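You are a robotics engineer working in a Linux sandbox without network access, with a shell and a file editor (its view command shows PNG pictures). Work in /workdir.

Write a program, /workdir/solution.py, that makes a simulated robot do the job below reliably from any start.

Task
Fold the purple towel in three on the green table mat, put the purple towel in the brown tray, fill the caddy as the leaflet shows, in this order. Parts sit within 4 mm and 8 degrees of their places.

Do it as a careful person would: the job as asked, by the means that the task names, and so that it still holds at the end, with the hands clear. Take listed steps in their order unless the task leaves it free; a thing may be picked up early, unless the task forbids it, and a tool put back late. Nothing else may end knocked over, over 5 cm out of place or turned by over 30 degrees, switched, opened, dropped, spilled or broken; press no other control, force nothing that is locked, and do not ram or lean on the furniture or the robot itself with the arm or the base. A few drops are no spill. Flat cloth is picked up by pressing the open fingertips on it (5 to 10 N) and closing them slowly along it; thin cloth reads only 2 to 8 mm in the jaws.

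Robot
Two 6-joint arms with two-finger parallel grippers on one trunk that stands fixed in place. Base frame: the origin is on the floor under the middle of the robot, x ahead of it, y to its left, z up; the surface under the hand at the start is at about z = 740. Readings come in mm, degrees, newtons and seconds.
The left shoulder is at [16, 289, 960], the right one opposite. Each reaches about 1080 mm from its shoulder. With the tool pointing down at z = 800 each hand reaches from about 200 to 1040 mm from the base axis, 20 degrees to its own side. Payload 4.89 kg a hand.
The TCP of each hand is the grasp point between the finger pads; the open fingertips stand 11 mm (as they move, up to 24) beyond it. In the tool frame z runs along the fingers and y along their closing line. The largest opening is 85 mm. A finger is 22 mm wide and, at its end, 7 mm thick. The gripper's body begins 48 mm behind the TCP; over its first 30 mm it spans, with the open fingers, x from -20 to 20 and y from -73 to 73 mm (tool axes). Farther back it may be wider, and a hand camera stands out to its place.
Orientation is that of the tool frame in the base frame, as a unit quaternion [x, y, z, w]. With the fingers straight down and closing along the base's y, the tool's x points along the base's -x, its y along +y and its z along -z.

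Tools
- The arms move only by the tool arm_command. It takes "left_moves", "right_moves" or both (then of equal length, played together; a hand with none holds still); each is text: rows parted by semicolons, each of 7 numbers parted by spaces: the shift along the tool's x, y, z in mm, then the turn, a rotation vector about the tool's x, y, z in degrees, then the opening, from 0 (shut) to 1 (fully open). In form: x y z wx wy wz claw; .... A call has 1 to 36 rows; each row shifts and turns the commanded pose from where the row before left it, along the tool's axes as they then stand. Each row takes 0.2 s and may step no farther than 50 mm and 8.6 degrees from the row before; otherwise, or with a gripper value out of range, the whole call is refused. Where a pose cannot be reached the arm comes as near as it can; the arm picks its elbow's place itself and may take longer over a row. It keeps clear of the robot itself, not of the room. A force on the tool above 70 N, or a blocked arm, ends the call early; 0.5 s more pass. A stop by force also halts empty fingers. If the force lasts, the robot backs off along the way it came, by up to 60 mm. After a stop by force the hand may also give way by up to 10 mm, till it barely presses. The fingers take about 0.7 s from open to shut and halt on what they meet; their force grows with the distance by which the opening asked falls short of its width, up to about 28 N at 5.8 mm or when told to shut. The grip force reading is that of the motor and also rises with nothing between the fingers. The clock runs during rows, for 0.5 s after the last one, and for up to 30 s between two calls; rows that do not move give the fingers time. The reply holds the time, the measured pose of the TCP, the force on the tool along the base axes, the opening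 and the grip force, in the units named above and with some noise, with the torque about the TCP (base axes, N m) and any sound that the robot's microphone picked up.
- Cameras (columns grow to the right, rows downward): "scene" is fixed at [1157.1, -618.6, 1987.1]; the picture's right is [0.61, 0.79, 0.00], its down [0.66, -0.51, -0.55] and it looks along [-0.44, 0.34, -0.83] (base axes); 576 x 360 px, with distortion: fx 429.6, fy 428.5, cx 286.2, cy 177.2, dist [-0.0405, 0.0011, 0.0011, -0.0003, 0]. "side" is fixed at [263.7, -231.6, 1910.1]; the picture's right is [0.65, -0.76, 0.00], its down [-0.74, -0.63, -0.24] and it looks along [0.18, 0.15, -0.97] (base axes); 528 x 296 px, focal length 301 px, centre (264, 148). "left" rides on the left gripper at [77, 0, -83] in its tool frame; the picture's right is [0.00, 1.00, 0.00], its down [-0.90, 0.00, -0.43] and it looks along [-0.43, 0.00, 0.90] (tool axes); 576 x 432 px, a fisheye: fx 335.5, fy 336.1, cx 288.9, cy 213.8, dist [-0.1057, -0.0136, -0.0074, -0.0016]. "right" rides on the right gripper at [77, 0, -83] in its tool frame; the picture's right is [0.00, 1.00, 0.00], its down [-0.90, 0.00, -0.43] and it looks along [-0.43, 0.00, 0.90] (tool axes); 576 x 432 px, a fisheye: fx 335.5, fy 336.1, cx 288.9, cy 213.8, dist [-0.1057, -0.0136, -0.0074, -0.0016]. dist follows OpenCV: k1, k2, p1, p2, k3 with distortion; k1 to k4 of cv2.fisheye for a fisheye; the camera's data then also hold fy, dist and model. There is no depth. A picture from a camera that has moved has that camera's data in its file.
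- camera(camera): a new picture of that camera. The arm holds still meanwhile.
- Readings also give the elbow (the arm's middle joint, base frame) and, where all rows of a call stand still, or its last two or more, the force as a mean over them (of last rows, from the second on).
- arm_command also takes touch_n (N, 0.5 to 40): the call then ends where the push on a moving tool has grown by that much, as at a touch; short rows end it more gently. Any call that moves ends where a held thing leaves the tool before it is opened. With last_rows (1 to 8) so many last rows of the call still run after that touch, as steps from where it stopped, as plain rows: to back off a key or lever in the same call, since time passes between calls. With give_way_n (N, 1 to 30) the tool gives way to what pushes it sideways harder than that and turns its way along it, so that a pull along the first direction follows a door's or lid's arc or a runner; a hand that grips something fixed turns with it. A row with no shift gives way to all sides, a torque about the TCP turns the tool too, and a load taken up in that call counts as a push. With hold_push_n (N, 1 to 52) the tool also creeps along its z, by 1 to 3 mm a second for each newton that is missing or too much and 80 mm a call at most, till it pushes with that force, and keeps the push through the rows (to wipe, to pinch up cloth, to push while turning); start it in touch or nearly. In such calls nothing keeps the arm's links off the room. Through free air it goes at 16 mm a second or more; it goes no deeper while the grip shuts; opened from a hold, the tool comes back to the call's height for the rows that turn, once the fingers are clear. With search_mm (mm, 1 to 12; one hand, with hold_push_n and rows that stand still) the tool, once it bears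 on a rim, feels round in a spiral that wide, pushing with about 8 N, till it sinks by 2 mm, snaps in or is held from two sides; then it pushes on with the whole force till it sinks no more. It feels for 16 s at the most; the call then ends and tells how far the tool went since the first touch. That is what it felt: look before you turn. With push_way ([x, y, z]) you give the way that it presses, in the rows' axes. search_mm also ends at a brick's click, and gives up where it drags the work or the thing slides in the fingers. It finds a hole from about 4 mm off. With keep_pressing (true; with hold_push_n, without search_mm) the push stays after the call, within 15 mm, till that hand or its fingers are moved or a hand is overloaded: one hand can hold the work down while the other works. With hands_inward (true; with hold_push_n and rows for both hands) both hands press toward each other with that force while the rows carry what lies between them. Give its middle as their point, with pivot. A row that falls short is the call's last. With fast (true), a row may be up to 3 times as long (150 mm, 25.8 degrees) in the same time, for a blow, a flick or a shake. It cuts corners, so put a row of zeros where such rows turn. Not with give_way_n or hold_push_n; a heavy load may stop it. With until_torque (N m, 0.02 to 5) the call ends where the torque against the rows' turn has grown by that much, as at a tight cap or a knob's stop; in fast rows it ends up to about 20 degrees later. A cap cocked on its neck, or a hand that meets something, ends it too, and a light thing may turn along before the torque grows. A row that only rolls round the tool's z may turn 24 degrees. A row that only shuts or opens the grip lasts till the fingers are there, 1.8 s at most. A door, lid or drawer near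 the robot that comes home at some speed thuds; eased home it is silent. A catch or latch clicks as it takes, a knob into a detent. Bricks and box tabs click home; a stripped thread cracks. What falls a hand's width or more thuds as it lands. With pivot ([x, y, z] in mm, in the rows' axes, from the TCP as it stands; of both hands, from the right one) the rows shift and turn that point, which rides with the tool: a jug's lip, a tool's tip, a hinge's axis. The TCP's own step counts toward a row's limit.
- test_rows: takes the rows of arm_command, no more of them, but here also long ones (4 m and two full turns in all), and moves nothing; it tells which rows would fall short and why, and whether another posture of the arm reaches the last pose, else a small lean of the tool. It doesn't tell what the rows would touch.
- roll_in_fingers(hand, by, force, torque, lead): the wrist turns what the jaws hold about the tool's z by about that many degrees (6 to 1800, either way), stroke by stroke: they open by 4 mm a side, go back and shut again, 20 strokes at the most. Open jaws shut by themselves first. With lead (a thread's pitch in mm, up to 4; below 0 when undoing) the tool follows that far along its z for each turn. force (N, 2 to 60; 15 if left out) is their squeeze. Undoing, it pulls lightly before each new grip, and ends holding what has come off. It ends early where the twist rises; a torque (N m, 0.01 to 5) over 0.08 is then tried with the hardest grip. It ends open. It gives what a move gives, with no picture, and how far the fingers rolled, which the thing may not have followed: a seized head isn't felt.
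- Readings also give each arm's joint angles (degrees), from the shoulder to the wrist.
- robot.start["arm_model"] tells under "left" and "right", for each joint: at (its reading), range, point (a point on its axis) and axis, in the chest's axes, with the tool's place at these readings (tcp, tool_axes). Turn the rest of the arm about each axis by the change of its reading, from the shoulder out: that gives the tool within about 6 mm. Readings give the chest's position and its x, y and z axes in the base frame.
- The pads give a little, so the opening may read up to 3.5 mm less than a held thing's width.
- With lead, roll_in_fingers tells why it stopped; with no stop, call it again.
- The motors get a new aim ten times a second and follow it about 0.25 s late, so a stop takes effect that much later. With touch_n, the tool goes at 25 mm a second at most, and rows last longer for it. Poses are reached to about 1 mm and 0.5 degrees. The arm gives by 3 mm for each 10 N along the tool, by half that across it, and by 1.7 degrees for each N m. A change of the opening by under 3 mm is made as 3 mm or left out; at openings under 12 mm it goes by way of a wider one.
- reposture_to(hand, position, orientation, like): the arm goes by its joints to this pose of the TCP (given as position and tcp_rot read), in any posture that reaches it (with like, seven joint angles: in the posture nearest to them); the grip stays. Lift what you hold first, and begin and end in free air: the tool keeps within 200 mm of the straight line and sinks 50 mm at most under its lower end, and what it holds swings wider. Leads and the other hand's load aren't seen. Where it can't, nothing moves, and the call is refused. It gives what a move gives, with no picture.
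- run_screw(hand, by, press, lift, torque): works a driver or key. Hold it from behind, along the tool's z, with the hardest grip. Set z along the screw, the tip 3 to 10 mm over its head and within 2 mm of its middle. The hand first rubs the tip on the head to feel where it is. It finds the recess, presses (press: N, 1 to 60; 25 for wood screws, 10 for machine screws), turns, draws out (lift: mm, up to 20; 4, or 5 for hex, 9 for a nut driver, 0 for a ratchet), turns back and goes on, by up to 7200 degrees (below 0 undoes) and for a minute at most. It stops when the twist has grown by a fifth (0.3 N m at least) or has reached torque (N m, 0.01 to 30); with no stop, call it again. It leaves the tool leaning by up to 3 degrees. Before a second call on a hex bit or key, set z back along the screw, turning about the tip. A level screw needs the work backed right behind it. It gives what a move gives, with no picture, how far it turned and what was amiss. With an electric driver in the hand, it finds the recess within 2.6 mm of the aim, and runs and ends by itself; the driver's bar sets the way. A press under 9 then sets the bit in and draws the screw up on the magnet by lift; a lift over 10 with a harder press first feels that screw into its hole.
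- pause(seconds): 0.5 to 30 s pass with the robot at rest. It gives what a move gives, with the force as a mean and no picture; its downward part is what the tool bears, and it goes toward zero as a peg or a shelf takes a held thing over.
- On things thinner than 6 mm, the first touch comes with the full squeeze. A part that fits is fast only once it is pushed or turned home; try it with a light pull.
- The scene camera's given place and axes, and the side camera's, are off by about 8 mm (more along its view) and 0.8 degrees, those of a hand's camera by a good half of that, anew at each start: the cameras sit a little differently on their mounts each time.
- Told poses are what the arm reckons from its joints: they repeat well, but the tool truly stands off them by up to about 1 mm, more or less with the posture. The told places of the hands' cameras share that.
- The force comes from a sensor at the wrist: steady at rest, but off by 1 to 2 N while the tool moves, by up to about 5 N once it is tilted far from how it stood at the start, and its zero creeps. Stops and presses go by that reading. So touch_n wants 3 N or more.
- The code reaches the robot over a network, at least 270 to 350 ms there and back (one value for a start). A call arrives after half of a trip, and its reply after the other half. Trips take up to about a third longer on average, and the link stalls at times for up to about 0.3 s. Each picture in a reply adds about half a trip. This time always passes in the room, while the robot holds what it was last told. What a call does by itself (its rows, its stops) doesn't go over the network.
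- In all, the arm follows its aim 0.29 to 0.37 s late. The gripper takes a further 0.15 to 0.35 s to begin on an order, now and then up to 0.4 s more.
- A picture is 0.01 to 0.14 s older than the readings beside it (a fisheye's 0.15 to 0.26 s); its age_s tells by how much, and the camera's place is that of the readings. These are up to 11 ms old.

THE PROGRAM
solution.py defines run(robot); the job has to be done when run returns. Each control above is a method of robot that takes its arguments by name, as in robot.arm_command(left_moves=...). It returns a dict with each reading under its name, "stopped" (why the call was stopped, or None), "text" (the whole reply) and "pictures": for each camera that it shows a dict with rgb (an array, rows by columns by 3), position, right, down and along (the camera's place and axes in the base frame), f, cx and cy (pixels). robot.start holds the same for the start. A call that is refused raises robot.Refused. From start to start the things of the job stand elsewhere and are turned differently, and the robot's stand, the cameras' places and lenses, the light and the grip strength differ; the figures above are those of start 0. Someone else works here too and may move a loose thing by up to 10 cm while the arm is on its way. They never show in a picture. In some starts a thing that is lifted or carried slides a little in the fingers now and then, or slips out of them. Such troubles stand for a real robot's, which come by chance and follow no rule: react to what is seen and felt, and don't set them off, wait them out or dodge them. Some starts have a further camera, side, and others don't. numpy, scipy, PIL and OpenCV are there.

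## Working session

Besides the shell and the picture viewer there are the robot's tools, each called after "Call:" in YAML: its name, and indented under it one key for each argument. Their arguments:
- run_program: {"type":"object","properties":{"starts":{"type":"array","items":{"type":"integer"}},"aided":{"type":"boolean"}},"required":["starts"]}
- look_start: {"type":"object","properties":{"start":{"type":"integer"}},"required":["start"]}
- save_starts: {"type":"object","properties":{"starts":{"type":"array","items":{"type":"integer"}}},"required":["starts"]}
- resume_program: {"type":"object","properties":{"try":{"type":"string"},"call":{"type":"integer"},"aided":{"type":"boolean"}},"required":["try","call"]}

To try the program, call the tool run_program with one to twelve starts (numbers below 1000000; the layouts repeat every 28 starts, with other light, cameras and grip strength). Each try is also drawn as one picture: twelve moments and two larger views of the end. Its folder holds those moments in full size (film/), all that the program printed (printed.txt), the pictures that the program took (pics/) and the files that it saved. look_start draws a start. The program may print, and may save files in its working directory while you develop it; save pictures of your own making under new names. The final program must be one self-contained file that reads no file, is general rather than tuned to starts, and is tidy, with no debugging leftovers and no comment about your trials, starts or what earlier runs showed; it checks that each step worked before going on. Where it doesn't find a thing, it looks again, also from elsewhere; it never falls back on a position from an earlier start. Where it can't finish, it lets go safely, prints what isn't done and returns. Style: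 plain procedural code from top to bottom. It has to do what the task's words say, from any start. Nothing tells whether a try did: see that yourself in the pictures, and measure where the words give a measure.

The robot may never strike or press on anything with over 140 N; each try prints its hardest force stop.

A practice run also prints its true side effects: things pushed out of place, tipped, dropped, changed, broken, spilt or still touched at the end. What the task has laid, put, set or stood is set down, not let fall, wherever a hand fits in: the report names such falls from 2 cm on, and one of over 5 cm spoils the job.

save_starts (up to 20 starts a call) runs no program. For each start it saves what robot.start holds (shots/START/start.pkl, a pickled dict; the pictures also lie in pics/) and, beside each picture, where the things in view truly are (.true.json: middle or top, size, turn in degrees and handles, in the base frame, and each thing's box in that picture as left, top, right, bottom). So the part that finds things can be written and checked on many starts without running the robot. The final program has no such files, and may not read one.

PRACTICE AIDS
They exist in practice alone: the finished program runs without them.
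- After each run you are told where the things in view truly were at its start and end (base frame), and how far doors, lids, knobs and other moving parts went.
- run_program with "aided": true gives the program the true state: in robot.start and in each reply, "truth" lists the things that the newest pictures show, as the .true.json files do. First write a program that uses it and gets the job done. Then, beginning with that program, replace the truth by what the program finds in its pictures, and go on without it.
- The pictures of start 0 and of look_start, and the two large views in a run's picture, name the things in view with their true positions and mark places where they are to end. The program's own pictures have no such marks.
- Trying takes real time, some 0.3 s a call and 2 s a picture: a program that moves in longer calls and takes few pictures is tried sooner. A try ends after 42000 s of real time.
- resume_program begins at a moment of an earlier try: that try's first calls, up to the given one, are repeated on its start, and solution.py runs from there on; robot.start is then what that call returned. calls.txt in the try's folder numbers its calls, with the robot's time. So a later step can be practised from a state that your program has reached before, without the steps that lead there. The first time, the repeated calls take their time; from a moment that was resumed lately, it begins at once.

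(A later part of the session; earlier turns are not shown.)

Call:
run_program:
  starts: [500031,500022,500004,500019,500075,1438,1175,1347]
  aided: true

```text
start 500031: the program ran to its end; ended at 53 s after 31 calls; force stops 0; side effects: none; picture: runs/069_start500031/film.png
truly, at the start (base frame, mm): purple towel middle [555.0, -159.0, 743.0], its own corners [[399.0, -383.0, 744.0], [697.0, -386.0, 743.0], [705.0, 56.0, 745.0], [407.0, 59.0, 743.0]], 100% lying open; green table mat top [555.0, -160.0, 740.0], turned -90.0 degrees; tray top [545.0, -574.0, 745.0], turned -96.0 degrees; white soap caddy middle [688.0, 199.0, 759.0], turned 37.0 degrees; slatted drainer middle [395.0, 196.0, 756.0], turned -4.0 degrees; pink soap middle [422.0, 130.0, 757.0], turned 0.0 degrees; small orange bottle middle [439.0, 47.0, 781.0], turned -119.0 degrees; small green bottle middle [608.0, 26.0, 781.0], turned 111.0 degrees; small blue bottle middle [335.0, 267.0, 753.0], turned 88.0 degrees; green linen box middle [710.0, 370.0, 775.0], turned -90.0 degrees; caddy board middle [540.0, 185.0, 744.0], turned -90.0 degrees; brown tray middle [545.0, -574.0, 754.0], turned -96.0 degrees; leaflet middle [926.0, -65.0, 873.0], turned -97.0 degrees
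truly, at the end (base frame, mm): purple towel middle [555.0, -159.0, 743.0], its own corners [[399.0, -383.0, 744.0], [697.0, -386.0, 743.0], [705.0, 56.0, 745.0], [407.0, 59.0, 743.0]], 100% lying open; green table mat top [555.0, -160.0, 740.0], turned -90.0 degrees; tray top [545.0, -574.0, 745.0], turned -96.0 degrees; white soap caddy middle [688.0, 199.0, 759.0], turned 37.0 degrees; slatted drainer middle [395.0, 196.0, 756.0], turned -4.0 degrees; pink soap middle [422.0, 130.0, 757.0], turned 0.0 degrees; small orange bottle middle [439.0, 47.0, 781.0], turned -119.0 degrees; small green bottle middle [608.0, 26.0, 781.0], turned 111.0 degrees; small blue bottle middle [335.0, 267.0, 753.0], turned 88.0 degrees; brown tray middle [545.0, -574.0, 754.0], turned -96.0 degrees; green linen box middle [710.0, 370.0, 775.0], turned -90.0 degrees; caddy board middle [540.0, 185.0, 744.0], turned -90.0 degrees
Stopped because the hands have no room over the towel. Not done: fold the towel, put it in the tray, fill the caddy.

start 500022: the program ran to its end; ended at 53 s after 29 calls; force stops 0; side effects: none; picture: runs/069_start500022/film.png
truly, at the start (base frame, mm): purple towel middle [455.0, -259.0, 743.0], its own corners [[299.0, -483.0, 744.0], [597.0, -486.0, 743.0], [605.0, -44.0, 745.0], [307.0, -41.0, 743.0]], 100% lying open; green table mat top [455.0, -260.0, 740.0], turned -90.0 degrees; tray top [459.0, -665.0, 745.0], turned -104.0 degrees; white soap caddy middle [557.0, 11.0, 759.0], turned -86.0 degrees; slatted drainer middle [356.0, 166.0, 756.0], turned 17.0 degrees; pink soap middle [351.0, -58.0, 755.0], turned -148.0 degrees; small orange bottle middle [455.0, -47.0, 781.0], turned -158.0 degrees; small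 green bottle middle [325.0, 10.0, 784.0], turned -95.0 degrees; small blue bottle middle [525.0, 132.0, 784.0], turned 57.0 degrees; brown tray middle [459.0, -665.0, 754.0], turned -104.0 degrees; caddy board middle [440.0, 85.0, 744.0], turned -90.0 degrees
truly, at the end (base frame, mm): purple towel middle [455.0, -259.0, 743.0], its own corners [[299.0, -483.0, 744.0], [597.0, -486.0, 743.0], [605.0, -44.0, 745.0], [307.0, -41.0, 743.0]], 100% lying open; green table mat top [455.0, -260.0, 740.0], turned -90.0 degrees; tray top [459.0, -665.0, 745.0], turned -104.0 degrees; white soap caddy middle [557.0, 11.0, 759.0], turned -86.0 degrees; slatted drainer middle [356.0, 166.0, 756.0], turned 17.0 degrees; pink soap middle [351.0, -58.0, 755.0], turned -148.0 degrees; small orange bottle middle [455.0, -47.0, 781.0], turned -158.0 degrees; small green bottle middle [325.0, 10.0, 784.0], turned -95.0 degrees; small blue bottle middle [525.0, 132.0, 784.0], turned 57.0 degrees; brown tray middle [459.0, -665.0, 754.0], turned -104.0 degrees; green linen box middle [611.0, 267.0, 775.0], turned -87.0 degrees
Stopped because the hands have no room over the towel. Not done: fold the towel, put it in the tray, fill the caddy.

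start 500004: the program ran to its end; ended at 647 s after 336 calls; force stops 0; side effects: none; picture: runs/069_start500004/film.png
truly, at the start (base frame, mm): purple towel middle [554.0, -159.0, 746.0], its own corners [[405.0, -375.0, 771.0], [694.0, -387.0, 743.0], [703.0, 56.0, 744.0], [410.0, 51.0, 756.0]], 99% lying open; green table mat top [555.0, -160.0, 740.0], turned -90.0 degrees; tray top [565.0, -483.0, 745.0], turned -105.0 degrees; white soap caddy middle [658.0, 169.0, 759.0], turned -91.0 degrees; slatted drainer middle [403.0, 252.0, 753.0], turned -91.0 degrees; pink soap middle [451.0, 27.0, 749.0], turned -134.0 degrees; small orange bottle middle [575.0, 35.0, 758.0], turned -3.0 degrees; small green bottle middle [493.0, 131.0, 784.0], turned 1.0 degrees; small blue bottle middle [504.0, 229.0, 784.0], turned -136.0 degrees; caddy board middle [557.0, 172.0, 744.0], turned -91.0 degrees; brown tray middle [565.0, -483.0, 754.0], turned -105.0 degrees; green linen box middle [688.0, 373.0, 775.0], turned -89.0 degrees; leaflet middle [916.0, -50.0, 873.0], turned -84.0 degrees
truly, at the end (base frame, mm): purple towel middle [563.0, -493.0, 759.0], its own corners [[429.0, -394.0, 748.0], [718.0, -456.0, 775.0], [670.0, -589.0, 756.0], [411.0, -499.0, 755.0]], 34% lying open; green table mat top [555.0, -160.0, 740.0], turned -90.0 degrees; tray top [565.0, -485.0, 745.0], turned -105.0 degrees; white soap caddy middle [658.0, 169.0, 759.0], turned -91.0 degrees; slatted drainer middle [632.0, 169.0, 765.0], turned -91.0 degrees; pink soap middle [634.0, 170.0, 782.0], turned -90.0 degrees; small orange bottle middle [692.0, 214.0, 793.0], turned -62.0 degrees; small green bottle middle [692.0, 169.0, 793.0], turned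 -1.0 degrees; small blue bottle middle [692.0, 124.0, 793.0], turned 164.0 degrees; brown tray middle [565.0, -485.0, 754.0], turned -105.0 degrees; green linen box middle [688.0, 373.0, 775.0], turned -89.0 degrees; caddy board middle [557.0, 172.0, 744.0], turned -91.0 degrees
Done: the towel lies folded in the tray and the caddy is filled.

start 500019: the program ran to its end; ended at 709 s after 334 calls; force stops 0; side effects: none; picture: runs/069_start500019/film.png
truly, at the start (base frame, mm): purple towel middle [554.0, -209.0, 747.0], its own corners [[408.0, -426.0, 764.0], [698.0, -427.0, 766.0], [703.0, 5.0, 744.0], [410.0, 2.0, 761.0]], 98% lying open; green table mat top [555.0, -210.0, 740.0], turned -90.0 degrees; tray top [561.0, -514.0, 745.0], turned -105.0 degrees; white soap caddy middle [675.0, 98.0, 759.0], turned 34.0 degrees; slatted drainer middle [378.0, 166.0, 753.0], turned 120.0 degrees; pink soap middle [456.0, -19.0, 749.0], turned -171.0 degrees; small orange bottle middle [471.0, 121.0, 784.0], turned 65.0 degrees; small green bottle middle [549.0, 4.0, 757.0], turned 1.0 degrees; small blue bottle middle [522.0, 193.0, 784.0], turned -108.0 degrees; brown tray middle [561.0, -514.0, 754.0], turned -105.0 degrees; caddy board middle [546.0, 135.0, 744.0], turned -89.0 degrees; green linen box middle [710.0, 320.0, 775.0], turned -90.0 degrees
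truly, at the end (base frame, mm): purple towel middle [555.0, -525.0, 759.0], its own corners [[426.0, -422.0, 748.0], [708.0, -493.0, 761.0], [682.0, -613.0, 755.0], [410.0, -526.0, 754.0]], 32% lying open; green table mat top [555.0, -210.0, 740.0], turned -90.0 degrees; tray top [561.0, -514.0, 745.0], turned -105.0 degrees; white soap caddy middle [675.0, 98.0, 759.0], turned 34.0 degrees; slatted drainer middle [688.0, 77.0, 765.0], turned 33.0 degrees; pink soap middle [689.0, 77.0, 782.0], turned -147.0 degrees; small orange bottle middle [619.0, 101.0, 793.0], turned 97.0 degrees; small green bottle middle [657.0, 126.0, 793.0], turned -53.0 degrees; small blue bottle middle [694.0, 151.0, 793.0], turned -75.0 degrees; brown tray middle [561.0, -514.0, 754.0], turned -105.0 degrees; green linen box middle [710.0, 320.0, 775.0], turned -90.0 degrees; caddy board middle [546.0, 135.0, 744.0], turned -89.0 degrees
Done: the towel lies folded in the tray and the caddy is filled.

start 500075: the program ran to its end; ended at 614 s after 280 calls; force stops 0; side effects: none; picture: runs/069_start500075/film.png
truly, at the start (base frame, mm): purple towel middle [554.0, -209.0, 747.0], its own corners [[408.0, -426.0, 764.0], [698.0, -427.0, 766.0], [703.0, 5.0, 744.0], [410.0, 2.0, 761.0]], 98% lying open; green table mat top [555.0, -210.0, 740.0], turned -90.0 degrees; tray top [561.0, -514.0, 745.0], turned -105.0 degrees; white soap caddy middle [675.0, 98.0, 759.0], turned 34.0 degrees; slatted drainer middle [378.0, 166.0, 753.0], turned 120.0 degrees; pink soap middle [456.0, -19.0, 749.0], turned -171.0 degrees; small orange bottle middle [471.0, 121.0, 784.0], turned 65.0 degrees; small green bottle middle [549.0, 4.0, 757.0], turned 1.0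 degrees; small blue bottle middle [522.0, 193.0, 784.0], turned -108.0 degrees; brown tray middle [561.0, -514.0, 754.0], turned -105.0 degrees; caddy board middle [546.0, 135.0, 744.0], turned -89.0 degrees; green linen box middle [710.0, 320.0, 775.0], turned -90.0 degrees
truly, at the end (base frame, mm): purple towel middle [560.0, -518.0, 758.0], its own corners [[420.0, -423.0, 748.0], [710.0, -478.0, 766.0], [676.0, -603.0, 759.0], [411.0, -530.0, 755.0]], 33% lying open; green table mat top [555.0, -210.0, 740.0], turned -90.0 degrees; tray top [560.0, -515.0, 745.0], turned -105.0 degrees; white soap caddy middle [674.0, 99.0, 759.0], turned 34.0 degrees; slatted drainer middle [688.0, 79.0, 765.0], turned 34.0 degrees; pink soap middle [688.0, 79.0, 782.0], turned -146.0 degrees; small orange bottle middle [618.0, 103.0, 793.0], turned 99.0 degrees; small green bottle middle [655.0, 128.0, 793.0], turned -48.0 degrees; small blue bottle middle [693.0, 152.0, 793.0], turned -75.0 degrees; brown tray middle [560.0, -515.0, 754.0], turned -105.0 degrees; green linen box middle [710.0, 320.0, 775.0], turned -90.0 degrees; caddy board middle [546.0, 135.0, 744.0], turned -89.0 degrees
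Done: the towel lies folded in the tray and the caddy is filled.

start 1438: the program ran to its end; ended at 601 s after 275 calls; force stops 0; side effects: none; picture: runs/069_start1438/film.png
truly, at the start (base frame, mm): purple towel middle [555.0, -159.0, 743.0], its own corners [[399.0, -383.0, 744.0], [697.0, -386.0, 743.0], [705.0, 56.0, 745.0], [407.0, 59.0, 743.0]], 100% lying open; green table mat top [555.0, -160.0, 740.0], turned -90.0 degrees; tray top [579.0, -542.0, 745.0], turned -84.0 degrees; white soap caddy middle [674.0, 206.0, 759.0], turned -159.0 degrees; slatted drainer middle [386.0, 88.0, 753.0], turned -77.0 degrees; pink soap middle [534.0, 26.0, 755.0], turned 73.0 degrees; small orange bottle middle [461.0, 115.0, 761.0], turned 4.0 degrees; small green bottle middle [543.0, 100.0, 784.0], turned -172.0 degrees; small blue bottle middle [455.0, 315.0, 753.0], turned 0.0 degrees; caddy board middle [540.0, 185.0, 744.0], turned -90.0 degrees; green linen box middle [693.0, 376.0, 775.0], turned -90.0 degrees; leaflet middle [896.0, -44.0, 873.0], turned -92.0 degrees; brown tray middle [579.0, -542.0, 754.0], turned -84.0 degrees
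truly, at the end (base frame, mm): purple towel middle [575.0, -548.0, 758.0], its own corners [[416.0, -506.0, 748.0], [710.0, -466.0, 777.0], [716.0, -595.0, 756.0], [445.0, -607.0, 754.0]], 31% lying open; green table mat top [555.0, -160.0, 740.0], turned -90.0 degrees; tray top [579.0, -542.0, 745.0], turned -84.0 degrees; white soap caddy middle [675.0, 205.0, 759.0], turned -160.0 degrees; slatted drainer middle [667.0, 228.0, 765.0], turned -160.0 degrees; pink soap middle [666.0, 228.0, 782.0], turned 21.0 degrees; small orange bottle middle [729.0, 188.0, 793.0], turned 77.0 degrees; small green bottle middle [687.0, 173.0, 793.0], turned 178.0 degrees; small blue bottle middle [645.0, 157.0, 793.0], turned 48.0 degrees; brown tray middle [579.0, -542.0, 754.0], turned -84.0 degrees; green linen box middle [693.0, 376.0, 775.0], turned -90.0 degrees; caddy board middle [540.0, 185.0, 744.0], turned -90.0 degrees
Done: the towel lies folded in the tray and the caddy is filled.

start 1175: the program ran to its end; ended at 479 s after 222 calls; force stops 0; side effects: none; picture: runs/069_start1175/film.png
truly, at the start (base frame, mm): purple towel middle [405.0, -109.0, 743.0], its own corners [[249.0, -333.0, 744.0], [547.0, -336.0, 743.0], [555.0, 106.0, 745.0], [257.0, 109.0, 743.0]], 100% lying open; green table mat top [405.0, -110.0, 740.0], turned -90.0 degrees; tray top [401.0, -477.0, 745.0], turned -89.0 degrees; white soap caddy middle [490.0, 191.0, 759.0], turned -141.0 degrees; slatted drainer middle [256.0, 280.0, 756.0], turned -122.0 degrees; pink soap middle [341.0, 240.0, 757.0], turned 100.0 degrees; small orange bottle middle [329.0, 89.0, 781.0], turned 148.0 degrees; small green bottle middle [361.0, 162.0, 784.0], turned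 -72.0 degrees; small blue bottle middle [350.0, 297.0, 784.0], turned -90.0 degrees; leaflet middle [761.0, 71.0, 873.0], turned -72.0 degrees; green linen box middle [547.0, 424.0, 775.0], turned -88.0 degrees; caddy board middle [390.0, 235.0, 744.0], turned -90.0 degrees; brown tray middle [401.0, -477.0, 754.0], turned -89.0 degrees
truly, at the end (base frame, mm): purple towel middle [391.0, -480.0, 759.0], its own corners [[240.0, -410.0, 748.0], [533.0, -413.0, 769.0], [529.0, -547.0, 755.0], [241.0, -505.0, 754.0]], 33% lying open; green table mat top [405.0, -110.0, 740.0], turned -90.0 degrees; tray top [401.0, -477.0, 745.0], turned -89.0 degrees; white soap caddy middle [490.0, 190.0, 759.0], turned -141.0 degrees; slatted drainer middle [474.0, 210.0, 765.0], turned -141.0 degrees; pink soap middle [475.0, 210.0, 782.0], turned 38.0 degrees; small orange bottle middle [547.0, 192.0, 793.0], turned -167.0 degrees; small green bottle middle [511.0, 164.0, 793.0], turned -79.0 degrees; small blue bottle middle [476.0, 136.0, 793.0], turned -54.0 degrees; brown tray middle [401.0, -477.0, 754.0], turned -89.0 degrees; green linen box middle [547.0, 424.0, 775.0], turned -88.0 degrees; caddy board middle [390.0, 235.0, 744.0], turned -90.0 degrees; teal t-shirt middle [740.0, -613.0, 770.0], its own corners (two of the hem, then the upper outer ends) [[686.0, -629.0, 741.0], [698.0, -567.0, 741.0], [722.0, -517.0, 741.0], [785.0, -631.0, 741.0]], the middle of its top edge [728.0, -562.0, 773.0], 21% lying open; banded pack of pillowcases middle [328.0, -886.0, 967.0], turned 179.0 degrees; banded pack of pillowcases middle [328.0, -886.0, 932.0], turned -178.0 degrees
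Done: the towel lies folded in the tray and the caddy is filled.

start 1347: the program ran to its end; ended at 620 s after 290 calls; force stops 0; side effects: none; picture: runs/069_start1347/film.png
truly, at the start (base frame, mm): purple towel middle [505.0, -259.0, 743.0], its own corners [[349.0, -483.0, 744.0], [647.0, -486.0, 743.0], [655.0, -44.0, 745.0], [357.0, -41.0, 742.0]], 100% lying open; green table mat top [505.0, -260.0, 740.0], turned -90.0 degrees; tray top [499.0, -623.0, 745.0], turned -95.0 degrees; white soap caddy middle [624.0, 20.0, 759.0], turned 58.0 degrees; slatted drainer middle [353.0, 144.0, 756.0], turned -124.0 degrees; pink soap middle [358.0, -66.0, 754.0], turned -165.0 degrees; small orange bottle middle [481.0, 88.0, 784.0], turned -113.0 degrees; small green bottle middle [449.0, -72.0, 781.0], turned -1.0 degrees; small blue bottle middle [450.0, 147.0, 784.0], turned -90.0 degrees; brown tray middle [499.0, -623.0, 754.0], turned -95.0 degrees; caddy board middle [490.0, 85.0, 744.0], turned -90.0 degrees
truly, at the end (base frame, mm): purple towel middle [495.0, -622.0, 756.0], its own corners [[351.0, -534.0, 773.0], [645.0, -571.0, 779.0], [626.0, -701.0, 756.0], [343.0, -651.0, 754.0]], 34% lying open; green table mat top [505.0, -260.0, 740.0], turned -90.0 degrees; tray top [499.0, -623.0, 745.0], turned -95.0 degrees; white soap caddy middle [624.0, 20.0, 759.0], turned 58.0 degrees; slatted drainer middle [646.0, 7.0, 765.0], turned -122.0 degrees; pink soap middle [646.0, 6.0, 782.0], turned -122.0 degrees; small orange bottle middle [571.0, -1.0, 793.0], turned -40.0 degrees; small green bottle middle [595.0, 38.0, 793.0], turned -5.0 degrees; small blue bottle middle [619.0, 76.0, 793.0], turned -33.0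 degrees; brown tray middle [499.0, -623.0, 754.0], turned -95.0 degrees; green linen box middle [666.0, 261.0, 775.0], turned -90.0 degrees
Done: the towel lies folded in the tray and the caddy is filled.
```

```bash
cd /workdir && wc -l src/*.py && cat src/p0_head.py src/p1_motion.py src/p2_camera.py
```

```text
   54 src/dev.py
   90 src/p0_head.py
  233 src/p1_motion.py
   90 src/p2_camera.py
   71 src/p3_fit.py
  180 src/p4_models.py
   93 src/p5_look.py
  411 src/p6_parts.py
  414 src/p7_towel.py
   33 src/p8_run.py
 1669 total
"""Fold the towel in three, lay it in the tray, then fill the soap caddy.

Lengths are in mm and angles in degrees. A pose is a pair (position, rotation matrix) in the base frame.
"""
import itertools

import cv2
import numpy as np
from scipy.optimize import least_squares
from scipy.spatial import ConvexHull, cKDTree
from scipy.spatial.transform import Rotation

HANDS = ("left", "right")
UP = np.array([0.0, 0.0, 1.0])
TABLE = 740.0
TABLE_END = 600.0  # to the right of the mat's middle; a shelf stands beyond it
CLEAR = TABLE + 135.0  # at this TCP height the empty fingers pass over every part

PARTS = ("drainer", "soap", "green", "blue", "orange")
TITLES = {colour: colour + " bottle" for colour in PARTS[2:]}

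state = {}


def require(condition, trouble):
    if not condition:
        raise RuntimeError(trouble)


# ---------------------------------------------------------------- geometry

def unit(v):
    return v / np.linalg.norm(v, axis=-1, keepdims=True).clip(1e-9)


def turn(vector):
    return Rotation.from_rotvec(vector, degrees=True).as_matrix()


def turn_vector(R):
    return Rotation.from_matrix(R).as_rotvec(degrees=True)


def heading(v):
    return np.degrees(np.arctan2(v[1], v[0]))


def angle_between(a, b):
    return np.degrees(np.arccos(np.clip(a @ b, -1, 1)))


def swing(a, b):
    """The shortest turn that takes direction a to direction b, as a rotation vector."""
    return unit(np.cross(a, b)) * angle_between(a, b)


def at_height(p, z):
    return np.array([p[0], p[1], z])


def down(yaw=0.0, tilt=0.0):
    """Fingers down; a positive tilt swings them away from the camera's side."""
    return turn(yaw * UP) @ turn([0, -tilt, 0]) @ np.diag([-1.0, 1.0, -1.0])


def grid(xs, ys, zs):
    return np.array(list(itertools.product(xs, ys, zs)), float)


def circle(radius, z=0.0, count=36):
    a = np.arange(count) * 2 * np.pi / count
    return np.c_[radius * np.cos(a), radius * np.sin(a), np.full(count, z)]


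def placed(pose, points):
    return pose[0] + points @ pose[1].T


def compose(outer, inner):
    return placed(outer, inner[0]), outer[1] @ inner[1]


def inverse(pose):
    return -pose[0] @ pose[1], pose[1].T


def posture(pose):
    return "upright" if pose[1][2, 2] > 0.7 else "upturned" if pose[1][2, 2] < -0.7 else "tipped"


# ---------------------------------------------------------------- the arms' shape and reach

UPPER_ARM, FOREARM, WRIST_ASIDE, WRIST, TOOL = 425.0, 392.0, 134.0, 100.0, 242.0
LINK_RADII = np.array([60, 60, 50, 55, 40, 40, 40, 40, 22, 20, 14.0])


def other(hand):
    return HANDS[hand == "left"]


def tip_reach(opening):
    """How far the fingertips stand beyond the TCP."""
    return np.sqrt(57.15 ** 2 - (opening / 2 - 5.5) ** 2) - 33.15


def gripper_boxes(opening):
    """Boxes (low corner, high corner) round the fingers, knuckles, body and camera, in the tool frame."""
    tip, w = tip_reach(opening), opening / 2
    finger = [((-11, w, tip - 16), (11, w + 8, tip)), ((-11, w, tip - 42), (11, w + 14, tip - 16)),
              ((-19, w, tip - 80), (19, w + 31, tip - 42))]
    mirrored = [((a[0], -b[1], a[2]), (b[0], -a[1], b[2])) for a, b in finger]
    body = [((-20, -45, -80), (20, 45, -48)), ((-20, -70, -115), (20, 70, -66)),
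            ((-40, -42, -200), (40, 42, -78)), ((40, -20, -125), (100, 20, -76))]
    return np.array(finger + mirrored + body)


def arm_links(hand, p, R):
    """End points of the arm's links at a tool pose, from the base out; None where it is out of reach."""
    base, side = state["base"][hand], 1 if hand == "right" else -1
    x, y, z = R.T
    joint = p - TOOL * z
    away = np.hypot(*(joint - base)[:2])
    if away < 190:
        return None
    bearing = np.radians(heading(joint - base)) - side * np.arcsin(WRIST_ASIDE / away)
    out = np.array([np.cos(bearing), np.sin(bearing), 0])
    aside = side * np.array([-out[1], out[0], 0])
    axis = side * unit(np.cross(z, aside))
    wrist = joint - WRIST * axis - WRIST_ASIDE * aside
    span = np.linalg.norm(wrist - base)
    if not 125 < span < UPPER_ARM + FOREARM - 10 or abs(z @ aside) > 0.93 or angle_between(axis, -x) > 166:
        return None
    rise = np.arctan2((wrist - base)[2], (wrist - base) @ out)
    rise += np.arccos((UPPER_ARM ** 2 + span ** 2 - FOREARM ** 2) / (2 * UPPER_ARM * span))
    elbow = base + UPPER_ARM * (out * np.cos(rise) + UP * np.sin(rise))
    return np.array([(base - 200 * UP, base + 20 * UP), (base + 38 * aside, base + 145 * aside),
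                     (base + 138 * aside, elbow + 138 * aside), (elbow + 27 * aside, elbow + 147 * aside),
                     (elbow + 7 * aside, wrist + 7 * aside), (wrist - 13 * aside, wrist + 127 * aside),
                     (joint - 110 * axis, joint + 10 * axis), (joint - 20 * z, p - 110 * z),
                     (p - 63 * z - 50 * y, p - 63 * z + 50 * y), (p - 110 * z + 40 * x, p - 88 * z + 80 * x),
                     (p - 45 * y, p + 45 * y)])


def link_gaps(first, second):
    """The gap between every link of one arm and every link of another."""
    along = np.linspace(0, 1, 15)[:, None, None]
    offset = (first[:, 0] + along * (first[:, 1] - first[:, 0]))[:, :, None] - second[:, 0]
    way = second[:, 1] - second[:, 0]
    share = ((offset * way).sum(-1) / (way * way).sum(-1)).clip(0, 1)
    return np.linalg.norm(offset - share[..., None] * way, axis=-1).min(0) - LINK_RADII[:, None] - LINK_RADII


def arm_room(poses):
    """Spare room of the arms at these poses, to themselves, each other and the furniture; below 0 is too tight."""
    arms = [arm_links(hand, *pose[:2]) for hand, pose in poses.items()]
    if any(links is None for links in arms):
        return -1000.0
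    room = [link_gaps(*arms).min() - 28] if len(arms) == 2 else []
    for links in arms:
        gaps = link_gaps(links, links)
        room += [gaps[5:, :2].min() - 38, gaps[6:, 2].min() - 38, gaps[8:, 4].min() - 30,
                 links[5:7, :, 2].min() - TABLE - 135, links[6:, :, 0].min() - 175,
                 (links[2:, :, 1].min(1) - LINK_RADII[2:]).min() - state["table end"]]
    return min(room)


def within_reach(hand, p, R):
    """The pose with the tool's top leant toward the arm's base, as far as it takes to get there."""
    axis = unit(np.cross(UP, state["base"][hand] - p))
    leant = ((p, turn(angle * axis) @ R) for angle in range(0, 45, 3))
    return next((pose for pose in leant if arm_links(hand, *pose) is not None), (p, R))


# ---------------------------------------------------------------- moving

def measured(hand):
    reply = state["reply"]
    return np.array(reply[hand + "_position"], float), Rotation.from_quat(reply[hand + "_tcp_rot"]).as_matrix()


def width(hand):
    return state["reply"][hand + "_width"]


def aim(hand):
    return state["aim"][hand]


def to(p=None, R=None, opening=None, rows=1):
    """A waypoint; what is left out stays as it is."""
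    return p, R, opening, rows


def settle(hands=HANDS):
    """Let the arms come to rest and take up the commanded poses from the readings."""
    state["reply"] = state["robot"].pause(seconds=0.5)
    for hand in hands:
        p, R = measured(hand)
        push = -R[:, 2] @ np.array(state["reply"][hand + "_wrist_force"])
        state["aim"][hand] = (p + 0.3 * push * R[:, 2] * (push > 2), R, aim(hand)[2])


def interpolate(ways, step):
    """Cut the hands' waypoints into rows that are played together."""
    paths = {hand: [aim(hand)] for hand in ways}
    for leg in zip(*ways.values()):
        count, changes = 1, {}
        for hand, (p, R, opening, rows) in zip(ways, leg):
            p0, R0, opening0 = paths[hand][-1]
            changes[hand] = (np.zeros(3) if p is None else p - p0,
                             np.zeros(3) if R is None else turn_vector(R0.T @ R),
                             0 if opening is None else opening - opening0)
            sizes = np.linalg.norm(changes[hand][0]) / step, np.linalg.norm(changes[hand][1]) / 8.4
            count = max(count, rows, int(np.ceil(max(sizes))))
        for hand, (shift, twist, spread) in changes.items():
            p0, R0, opening0 = paths[hand][-1]
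            paths[hand] += [(p0 + s * shift, R0 @ turn(s * twist), opening0 + s * spread)
                            for s in np.arange(1, count + 1) / count]
    return paths


def row_text(path):
    rows = [(*R0.T @ (p - p0), *turn_vector(R0.T @ R), np.clip(opening / 85, 0, 1))
            for (p0, R0, _), (p, R, opening) in zip(path, path[1:])]
    return ";".join(" ".join(f"{value:.4f}" for value in row) for row in rows)


def move(ways, step=48.0, **options):
    """Take the hands through their waypoints. Returns why they stopped early, or None."""
    paths = interpolate(ways, step)
    for first in range(0, len(next(iter(paths.values()))) - 1, 36):
        pieces = {hand: path[first:first + 37] for hand, path in paths.items()}
        reply = state["robot"].arm_command(**{h + "_moves": row_text(piece) for h, piece in pieces.items()}, **options)
        state["reply"] = reply
        state["aim"].update({hand: piece[-1] for hand, piece in pieces.items()})
        why = "the arm was blocked or fell short" if "out of reach" in reply["text"] else reply["stopped"]
        log_move(pieces, options, why)  #DEV
        astray = any(np.linalg.norm(measured(hand)[0] - aim(hand)[0]) > 7 for hand in ways)
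        if why or astray or "hold_push_n" in options:
            settle(ways)
        if why:
            return why
    return None


def route(hand, goal, floor, bulge):
    """Poses from the hand's place to a goal: up, round the arm's base the way the wrist allows, and down."""
    base, ends = state["base"][hand], []
    for p, R in (aim(hand)[:2], goal[:2]):
        lean, bearing = swing(-UP, R[:, 2]), heading(p - base)
        wrist = heading(p - TOOL * R[:, 2] - base) + (15 if hand == "left" else -15)
        yaw = (heading(turn(-lean) @ -R[:, 0]) - wrist + 180) % 360 - 180 + wrist
        ends.append(np.r_[np.hypot(*(p - base)[:2]), bearing, max(p[2], floor), yaw, lean])
    poses = []
    for s in np.linspace(0, 1, 25):
        away, bearing, z, yaw, *lean = ends[0] + s * (ends[1] - ends[0])
        hump = np.sin(np.pi * s)
        p = base + turn(bearing * UP)[:, 0] * (away + bulge * hump)
        poses.append((at_height(p, z), turn(np.array(lean) * (1 - hump * min(1, abs(bulge) / 120))) @ down(yaw)))
    return poses


def thin_out(routes):
    """As few waypoints along the routes as keep each step within one row."""
    count = 1
    for poses in routes.values():
        pairs = list(zip(poses, poses[1:]))
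        far = max(np.linalg.norm(b[0] - a[0]) for a, b in pairs) / 47
        wide = max(np.linalg.norm(turn_vector(a[1].T @ b[1])) for a, b in pairs) / 8.2
        count = max(count, int(np.ceil(max(far, wide) * len(pairs))))
    ways = {hand: [] for hand in routes}
    for hand, poses in routes.items():
        for place in np.arange(count + 1) / count * (len(poses) - 1):
            i = min(int(place), len(poses) - 2)
            (p0, R0), (p1, R1), s = poses[i], poses[i + 1], place - i
            ways[hand].append((p0 + s * (p1 - p0), R0 @ turn(s * turn_vector(R0.T @ R1))))
    return ways


def plan_travel(goals, floor):
    """The most direct routes on which the arms have room all the way, or None."""
    choices = [[route(hand, goal, floor, bulge) for bulge in (0, 50, -50, 110, -110, -180)]
               for hand, goal in goals.items()]
    for routes in itertools.product(*choices):
        steps = [{**state["aim"], **dict(zip(goals, poses))} for poses in zip(*routes)]
        first, last = min(0, arm_room(steps[0])), max(-15, min(0, arm_room(steps[-1])))
        if all(arm_room(poses) >= min(last, first * (i < 12)) - 3 for i, poses in enumerate(steps)):
            return dict(zip(goals, routes))
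    return None


def travel(goals, floor=CLEAR):
    """Bring hands through free air to their goals (pose and opening). Returns why not, or None."""
    planned = plan_travel(goals, floor)
    if planned is None:
        log("NO WAY", {h: (g[0], g[1][:, 2], aim(h)[0]) for h, g in goals.items()})  #DEV
        return "no clear way"
    rises = any(aim(hand)[0][2] < floor - 1 for hand in goals)
    ways = {hand: [to(*poses[0])] * rises + [to(p, R, goals[hand][2]) for p, R in poses[1:]]
            + [to(*goals[hand][:3])] for hand, poses in thin_out(planned).items()}
    return move(ways)


def rest_pose(hand):
    """A pose beside the work, out of the other arm's way."""
    base = state["base"][hand]
    return np.array([base[0] + 380, max(base[1] * 1.1, state["table end"] + 205), TABLE + 260]), down(), 85.0


def rest_both():
    """Bring both hands to their rest poses, together or in turn. True if they got there."""
    goals = {hand: rest_pose(hand) for hand in HANDS}
    if travel(goals):
        for hand in HANDS + HANDS[:1]:
            travel({hand: goals[hand]})
    return all(np.linalg.norm(aim(hand)[0] - goals[hand][0]) < 20 for hand in HANDS)


def make_way(hand):
    """Send the other hand aside, so that this one has the table to itself."""
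    goal = rest_pose(other(hand))
    if np.linalg.norm(aim(other(hand))[0] - goal[0]) > 20 and travel({other(hand): goal}):
        require(rest_both(), "the arms are in each other's way")
# ---------------------------------------------------------------- cameras

def camera_pose(view):
    """The camera's told pose, corrected for its mount by a shift and by a turn about the fingertips."""
    mount, fingertips = state["mount"].get(view["hand"], np.zeros(6)), np.array([0, 29.0, 118.0])
    told = np.c_[view["right"], view["down"], view["along"]]
    axes = told @ turn(mount[3:])
    return view["position"] + told @ (mount[:3] + fingertips) - axes @ fingertips, axes


def project(view, points):
    position, axes = camera_pose(view)
    x, y, z = np.moveaxis((points - position) @ axes, -1, 0)
    aside, k = np.hypot(x, y).clip(1e-9), view.get("dist", np.zeros(5))
    if view.get("model") == "fisheye":
        a = np.arctan2(aside, z)
        size = a * np.polyval([*k[3::-1], 1], a.clip(0, 1.2) ** 2)
    else:
        a = aside / z.clip(1e-3)
        size = a * np.polyval([k[4], k[1], k[0], 1], a.clip(0, 1.2) ** 2)
    focal = np.array([view["f"], view.get("fy", view["f"])])
    return np.stack([x, y], -1) * (size / aside)[..., None] * focal + (view["cx"], view["cy"])


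def read(image, pixels):
    """The image's values between its pixels; not a number outside it."""
    flat = pixels.reshape(-1, 2).astype(np.float32).clip(-9, 9999)
    padded = np.resize(flat, (-(-len(flat) // 500), 500, 2))
    values = cv2.remap(image, padded, None, cv2.INTER_LINEAR, borderValue=(np.nan,) * 4)
    return values.reshape(-1, *image.shape[2:])[:len(flat)].reshape(pixels.shape[:-1] + image.shape[2:])


def sample(view, layer, points):
    return read(view[layer], project(view, points))


def silhouette(view, points):
    mask = np.zeros(view["rgb"].shape[:2], np.uint8)
    pixels = project(view, points).clip(-2000, 2000).round().astype(np.int32)
    return cv2.fillConvexPoly(mask, cv2.convexHull(pixels), 1) > 0


def ramp(values, none, full):
    return ((values - none) / (full - none)).clip(0, 1)


def white_balance(rgb):
    """The logarithms of the gains on red, green and blue that give the towel its hue in neutral light."""
    logs = np.log(cv2.GaussianBlur(rgb.astype(np.float32), (0, 0), 2) + 8).reshape(-1, 3)
    red, blue = (logs[:, ::2] - logs[:, 1:2]).T
    towel = (red + blue > 0.33) & (red > -0.1) & (blue > 0.15) & (4.3 < logs[:, 2]) & (logs[:, 2] < 5.56)
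    if towel.sum() < 1500:
        return np.zeros(3, np.float32)
    lit = towel & (logs[:, 1] >= np.median(logs[towel, 1]))
    gains = np.array([0.175 - np.median(red[lit]), 0, 0.29 - np.median(blue[lit])], np.float32)
    return gains - gains.min()


def colour_layers(rgb, gains):
    """How well each pixel fits each colour. Light and shade change red - blue, but hardly red + blue."""
    logs = np.minimum(np.log(cv2.GaussianBlur(rgb, (0, 0), 0.7) + 8) + gains, 5.57)
    red, blue, level = logs[..., 0] - logs[..., 1], logs[..., 2] - logs[..., 1], logs.max(2)
    magenta, lit = red + blue, ramp(level, 3.3, 3.8)
    pink = (ramp(magenta, 0.08, 0.18) * ramp(blue, 0.12, 0.08) * ramp(red - blue, 0.0, 0.06)
            * ramp(blue + 0.35 * red, -0.03, 0.04) * ramp(level, 3.7, 4.1))
    glare = ramp(logs.min(2), 5.33, 5.43) * ramp(blue, -0.04, -0.02) * ramp(red - blue, -0.04, -0.02)
    return {"purple": ramp(magenta, 0.13, 0.23) * ramp(blue, 0.06, 0.11) * ramp(red, -0.02, 0.06) * lit,
            "pink": np.maximum(pink, 0.6 * glare),
            "brown": ramp(magenta, 0.08, 0.18) * ramp(blue, 0.06, 0.0),
            "blue": ramp(blue - red, 0.15, 0.4) * ramp(red, 0.0, -0.1) * ramp(magenta, -0.3, -0.15) * lit,
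            "green": ramp(magenta, -0.3, -0.6) * ramp(red, -0.05, -0.18) * lit,
            "orange": ramp(blue + 0.6 * red, -0.22, -0.42) * ramp(red, 0.08, 0.2) * lit,
            "mat": (ramp(magenta, -0.1, -0.18) * ramp(magenta, -0.55, -0.4) * ramp(red, 0.06, 0.0)
                    * ramp(level, 5.57, 5.54)),
            "level": level, "bluish": blue - red, "greenish": -magenta, "yellowish": -blue}


def make_view(picture, hand=None, blank=True):
    """A picture with its colour layers, blanked where the lens or the gripper hides the scene."""
    view = dict(picture, hand=hand, rgb=picture["rgb"].astype(np.float32))
    rows, columns = np.indices(view["rgb"].shape[:2])
    hidden = np.zeros(rows.shape, bool)
    if hand and blank:
        for box in [*gripper_boxes(width(hand))[:6], np.array([(-20, -22, -70), (20, 22, -48)])]:
            hidden |= silhouette(view, placed(measured(hand), grid(*(box + [[-1], [1]]).T)))
        hidden |= np.hypot(columns - view["cx"], rows - view["cy"]) > 0.88 * view["f"]
    layers = colour_layers(view["rgb"], state["gains"][hand] if hand else white_balance(view["rgb"]))
    for layer in (view["rgb"], *layers.values()):
        layer[hidden] = np.nan
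    return {**view, **layers}
```

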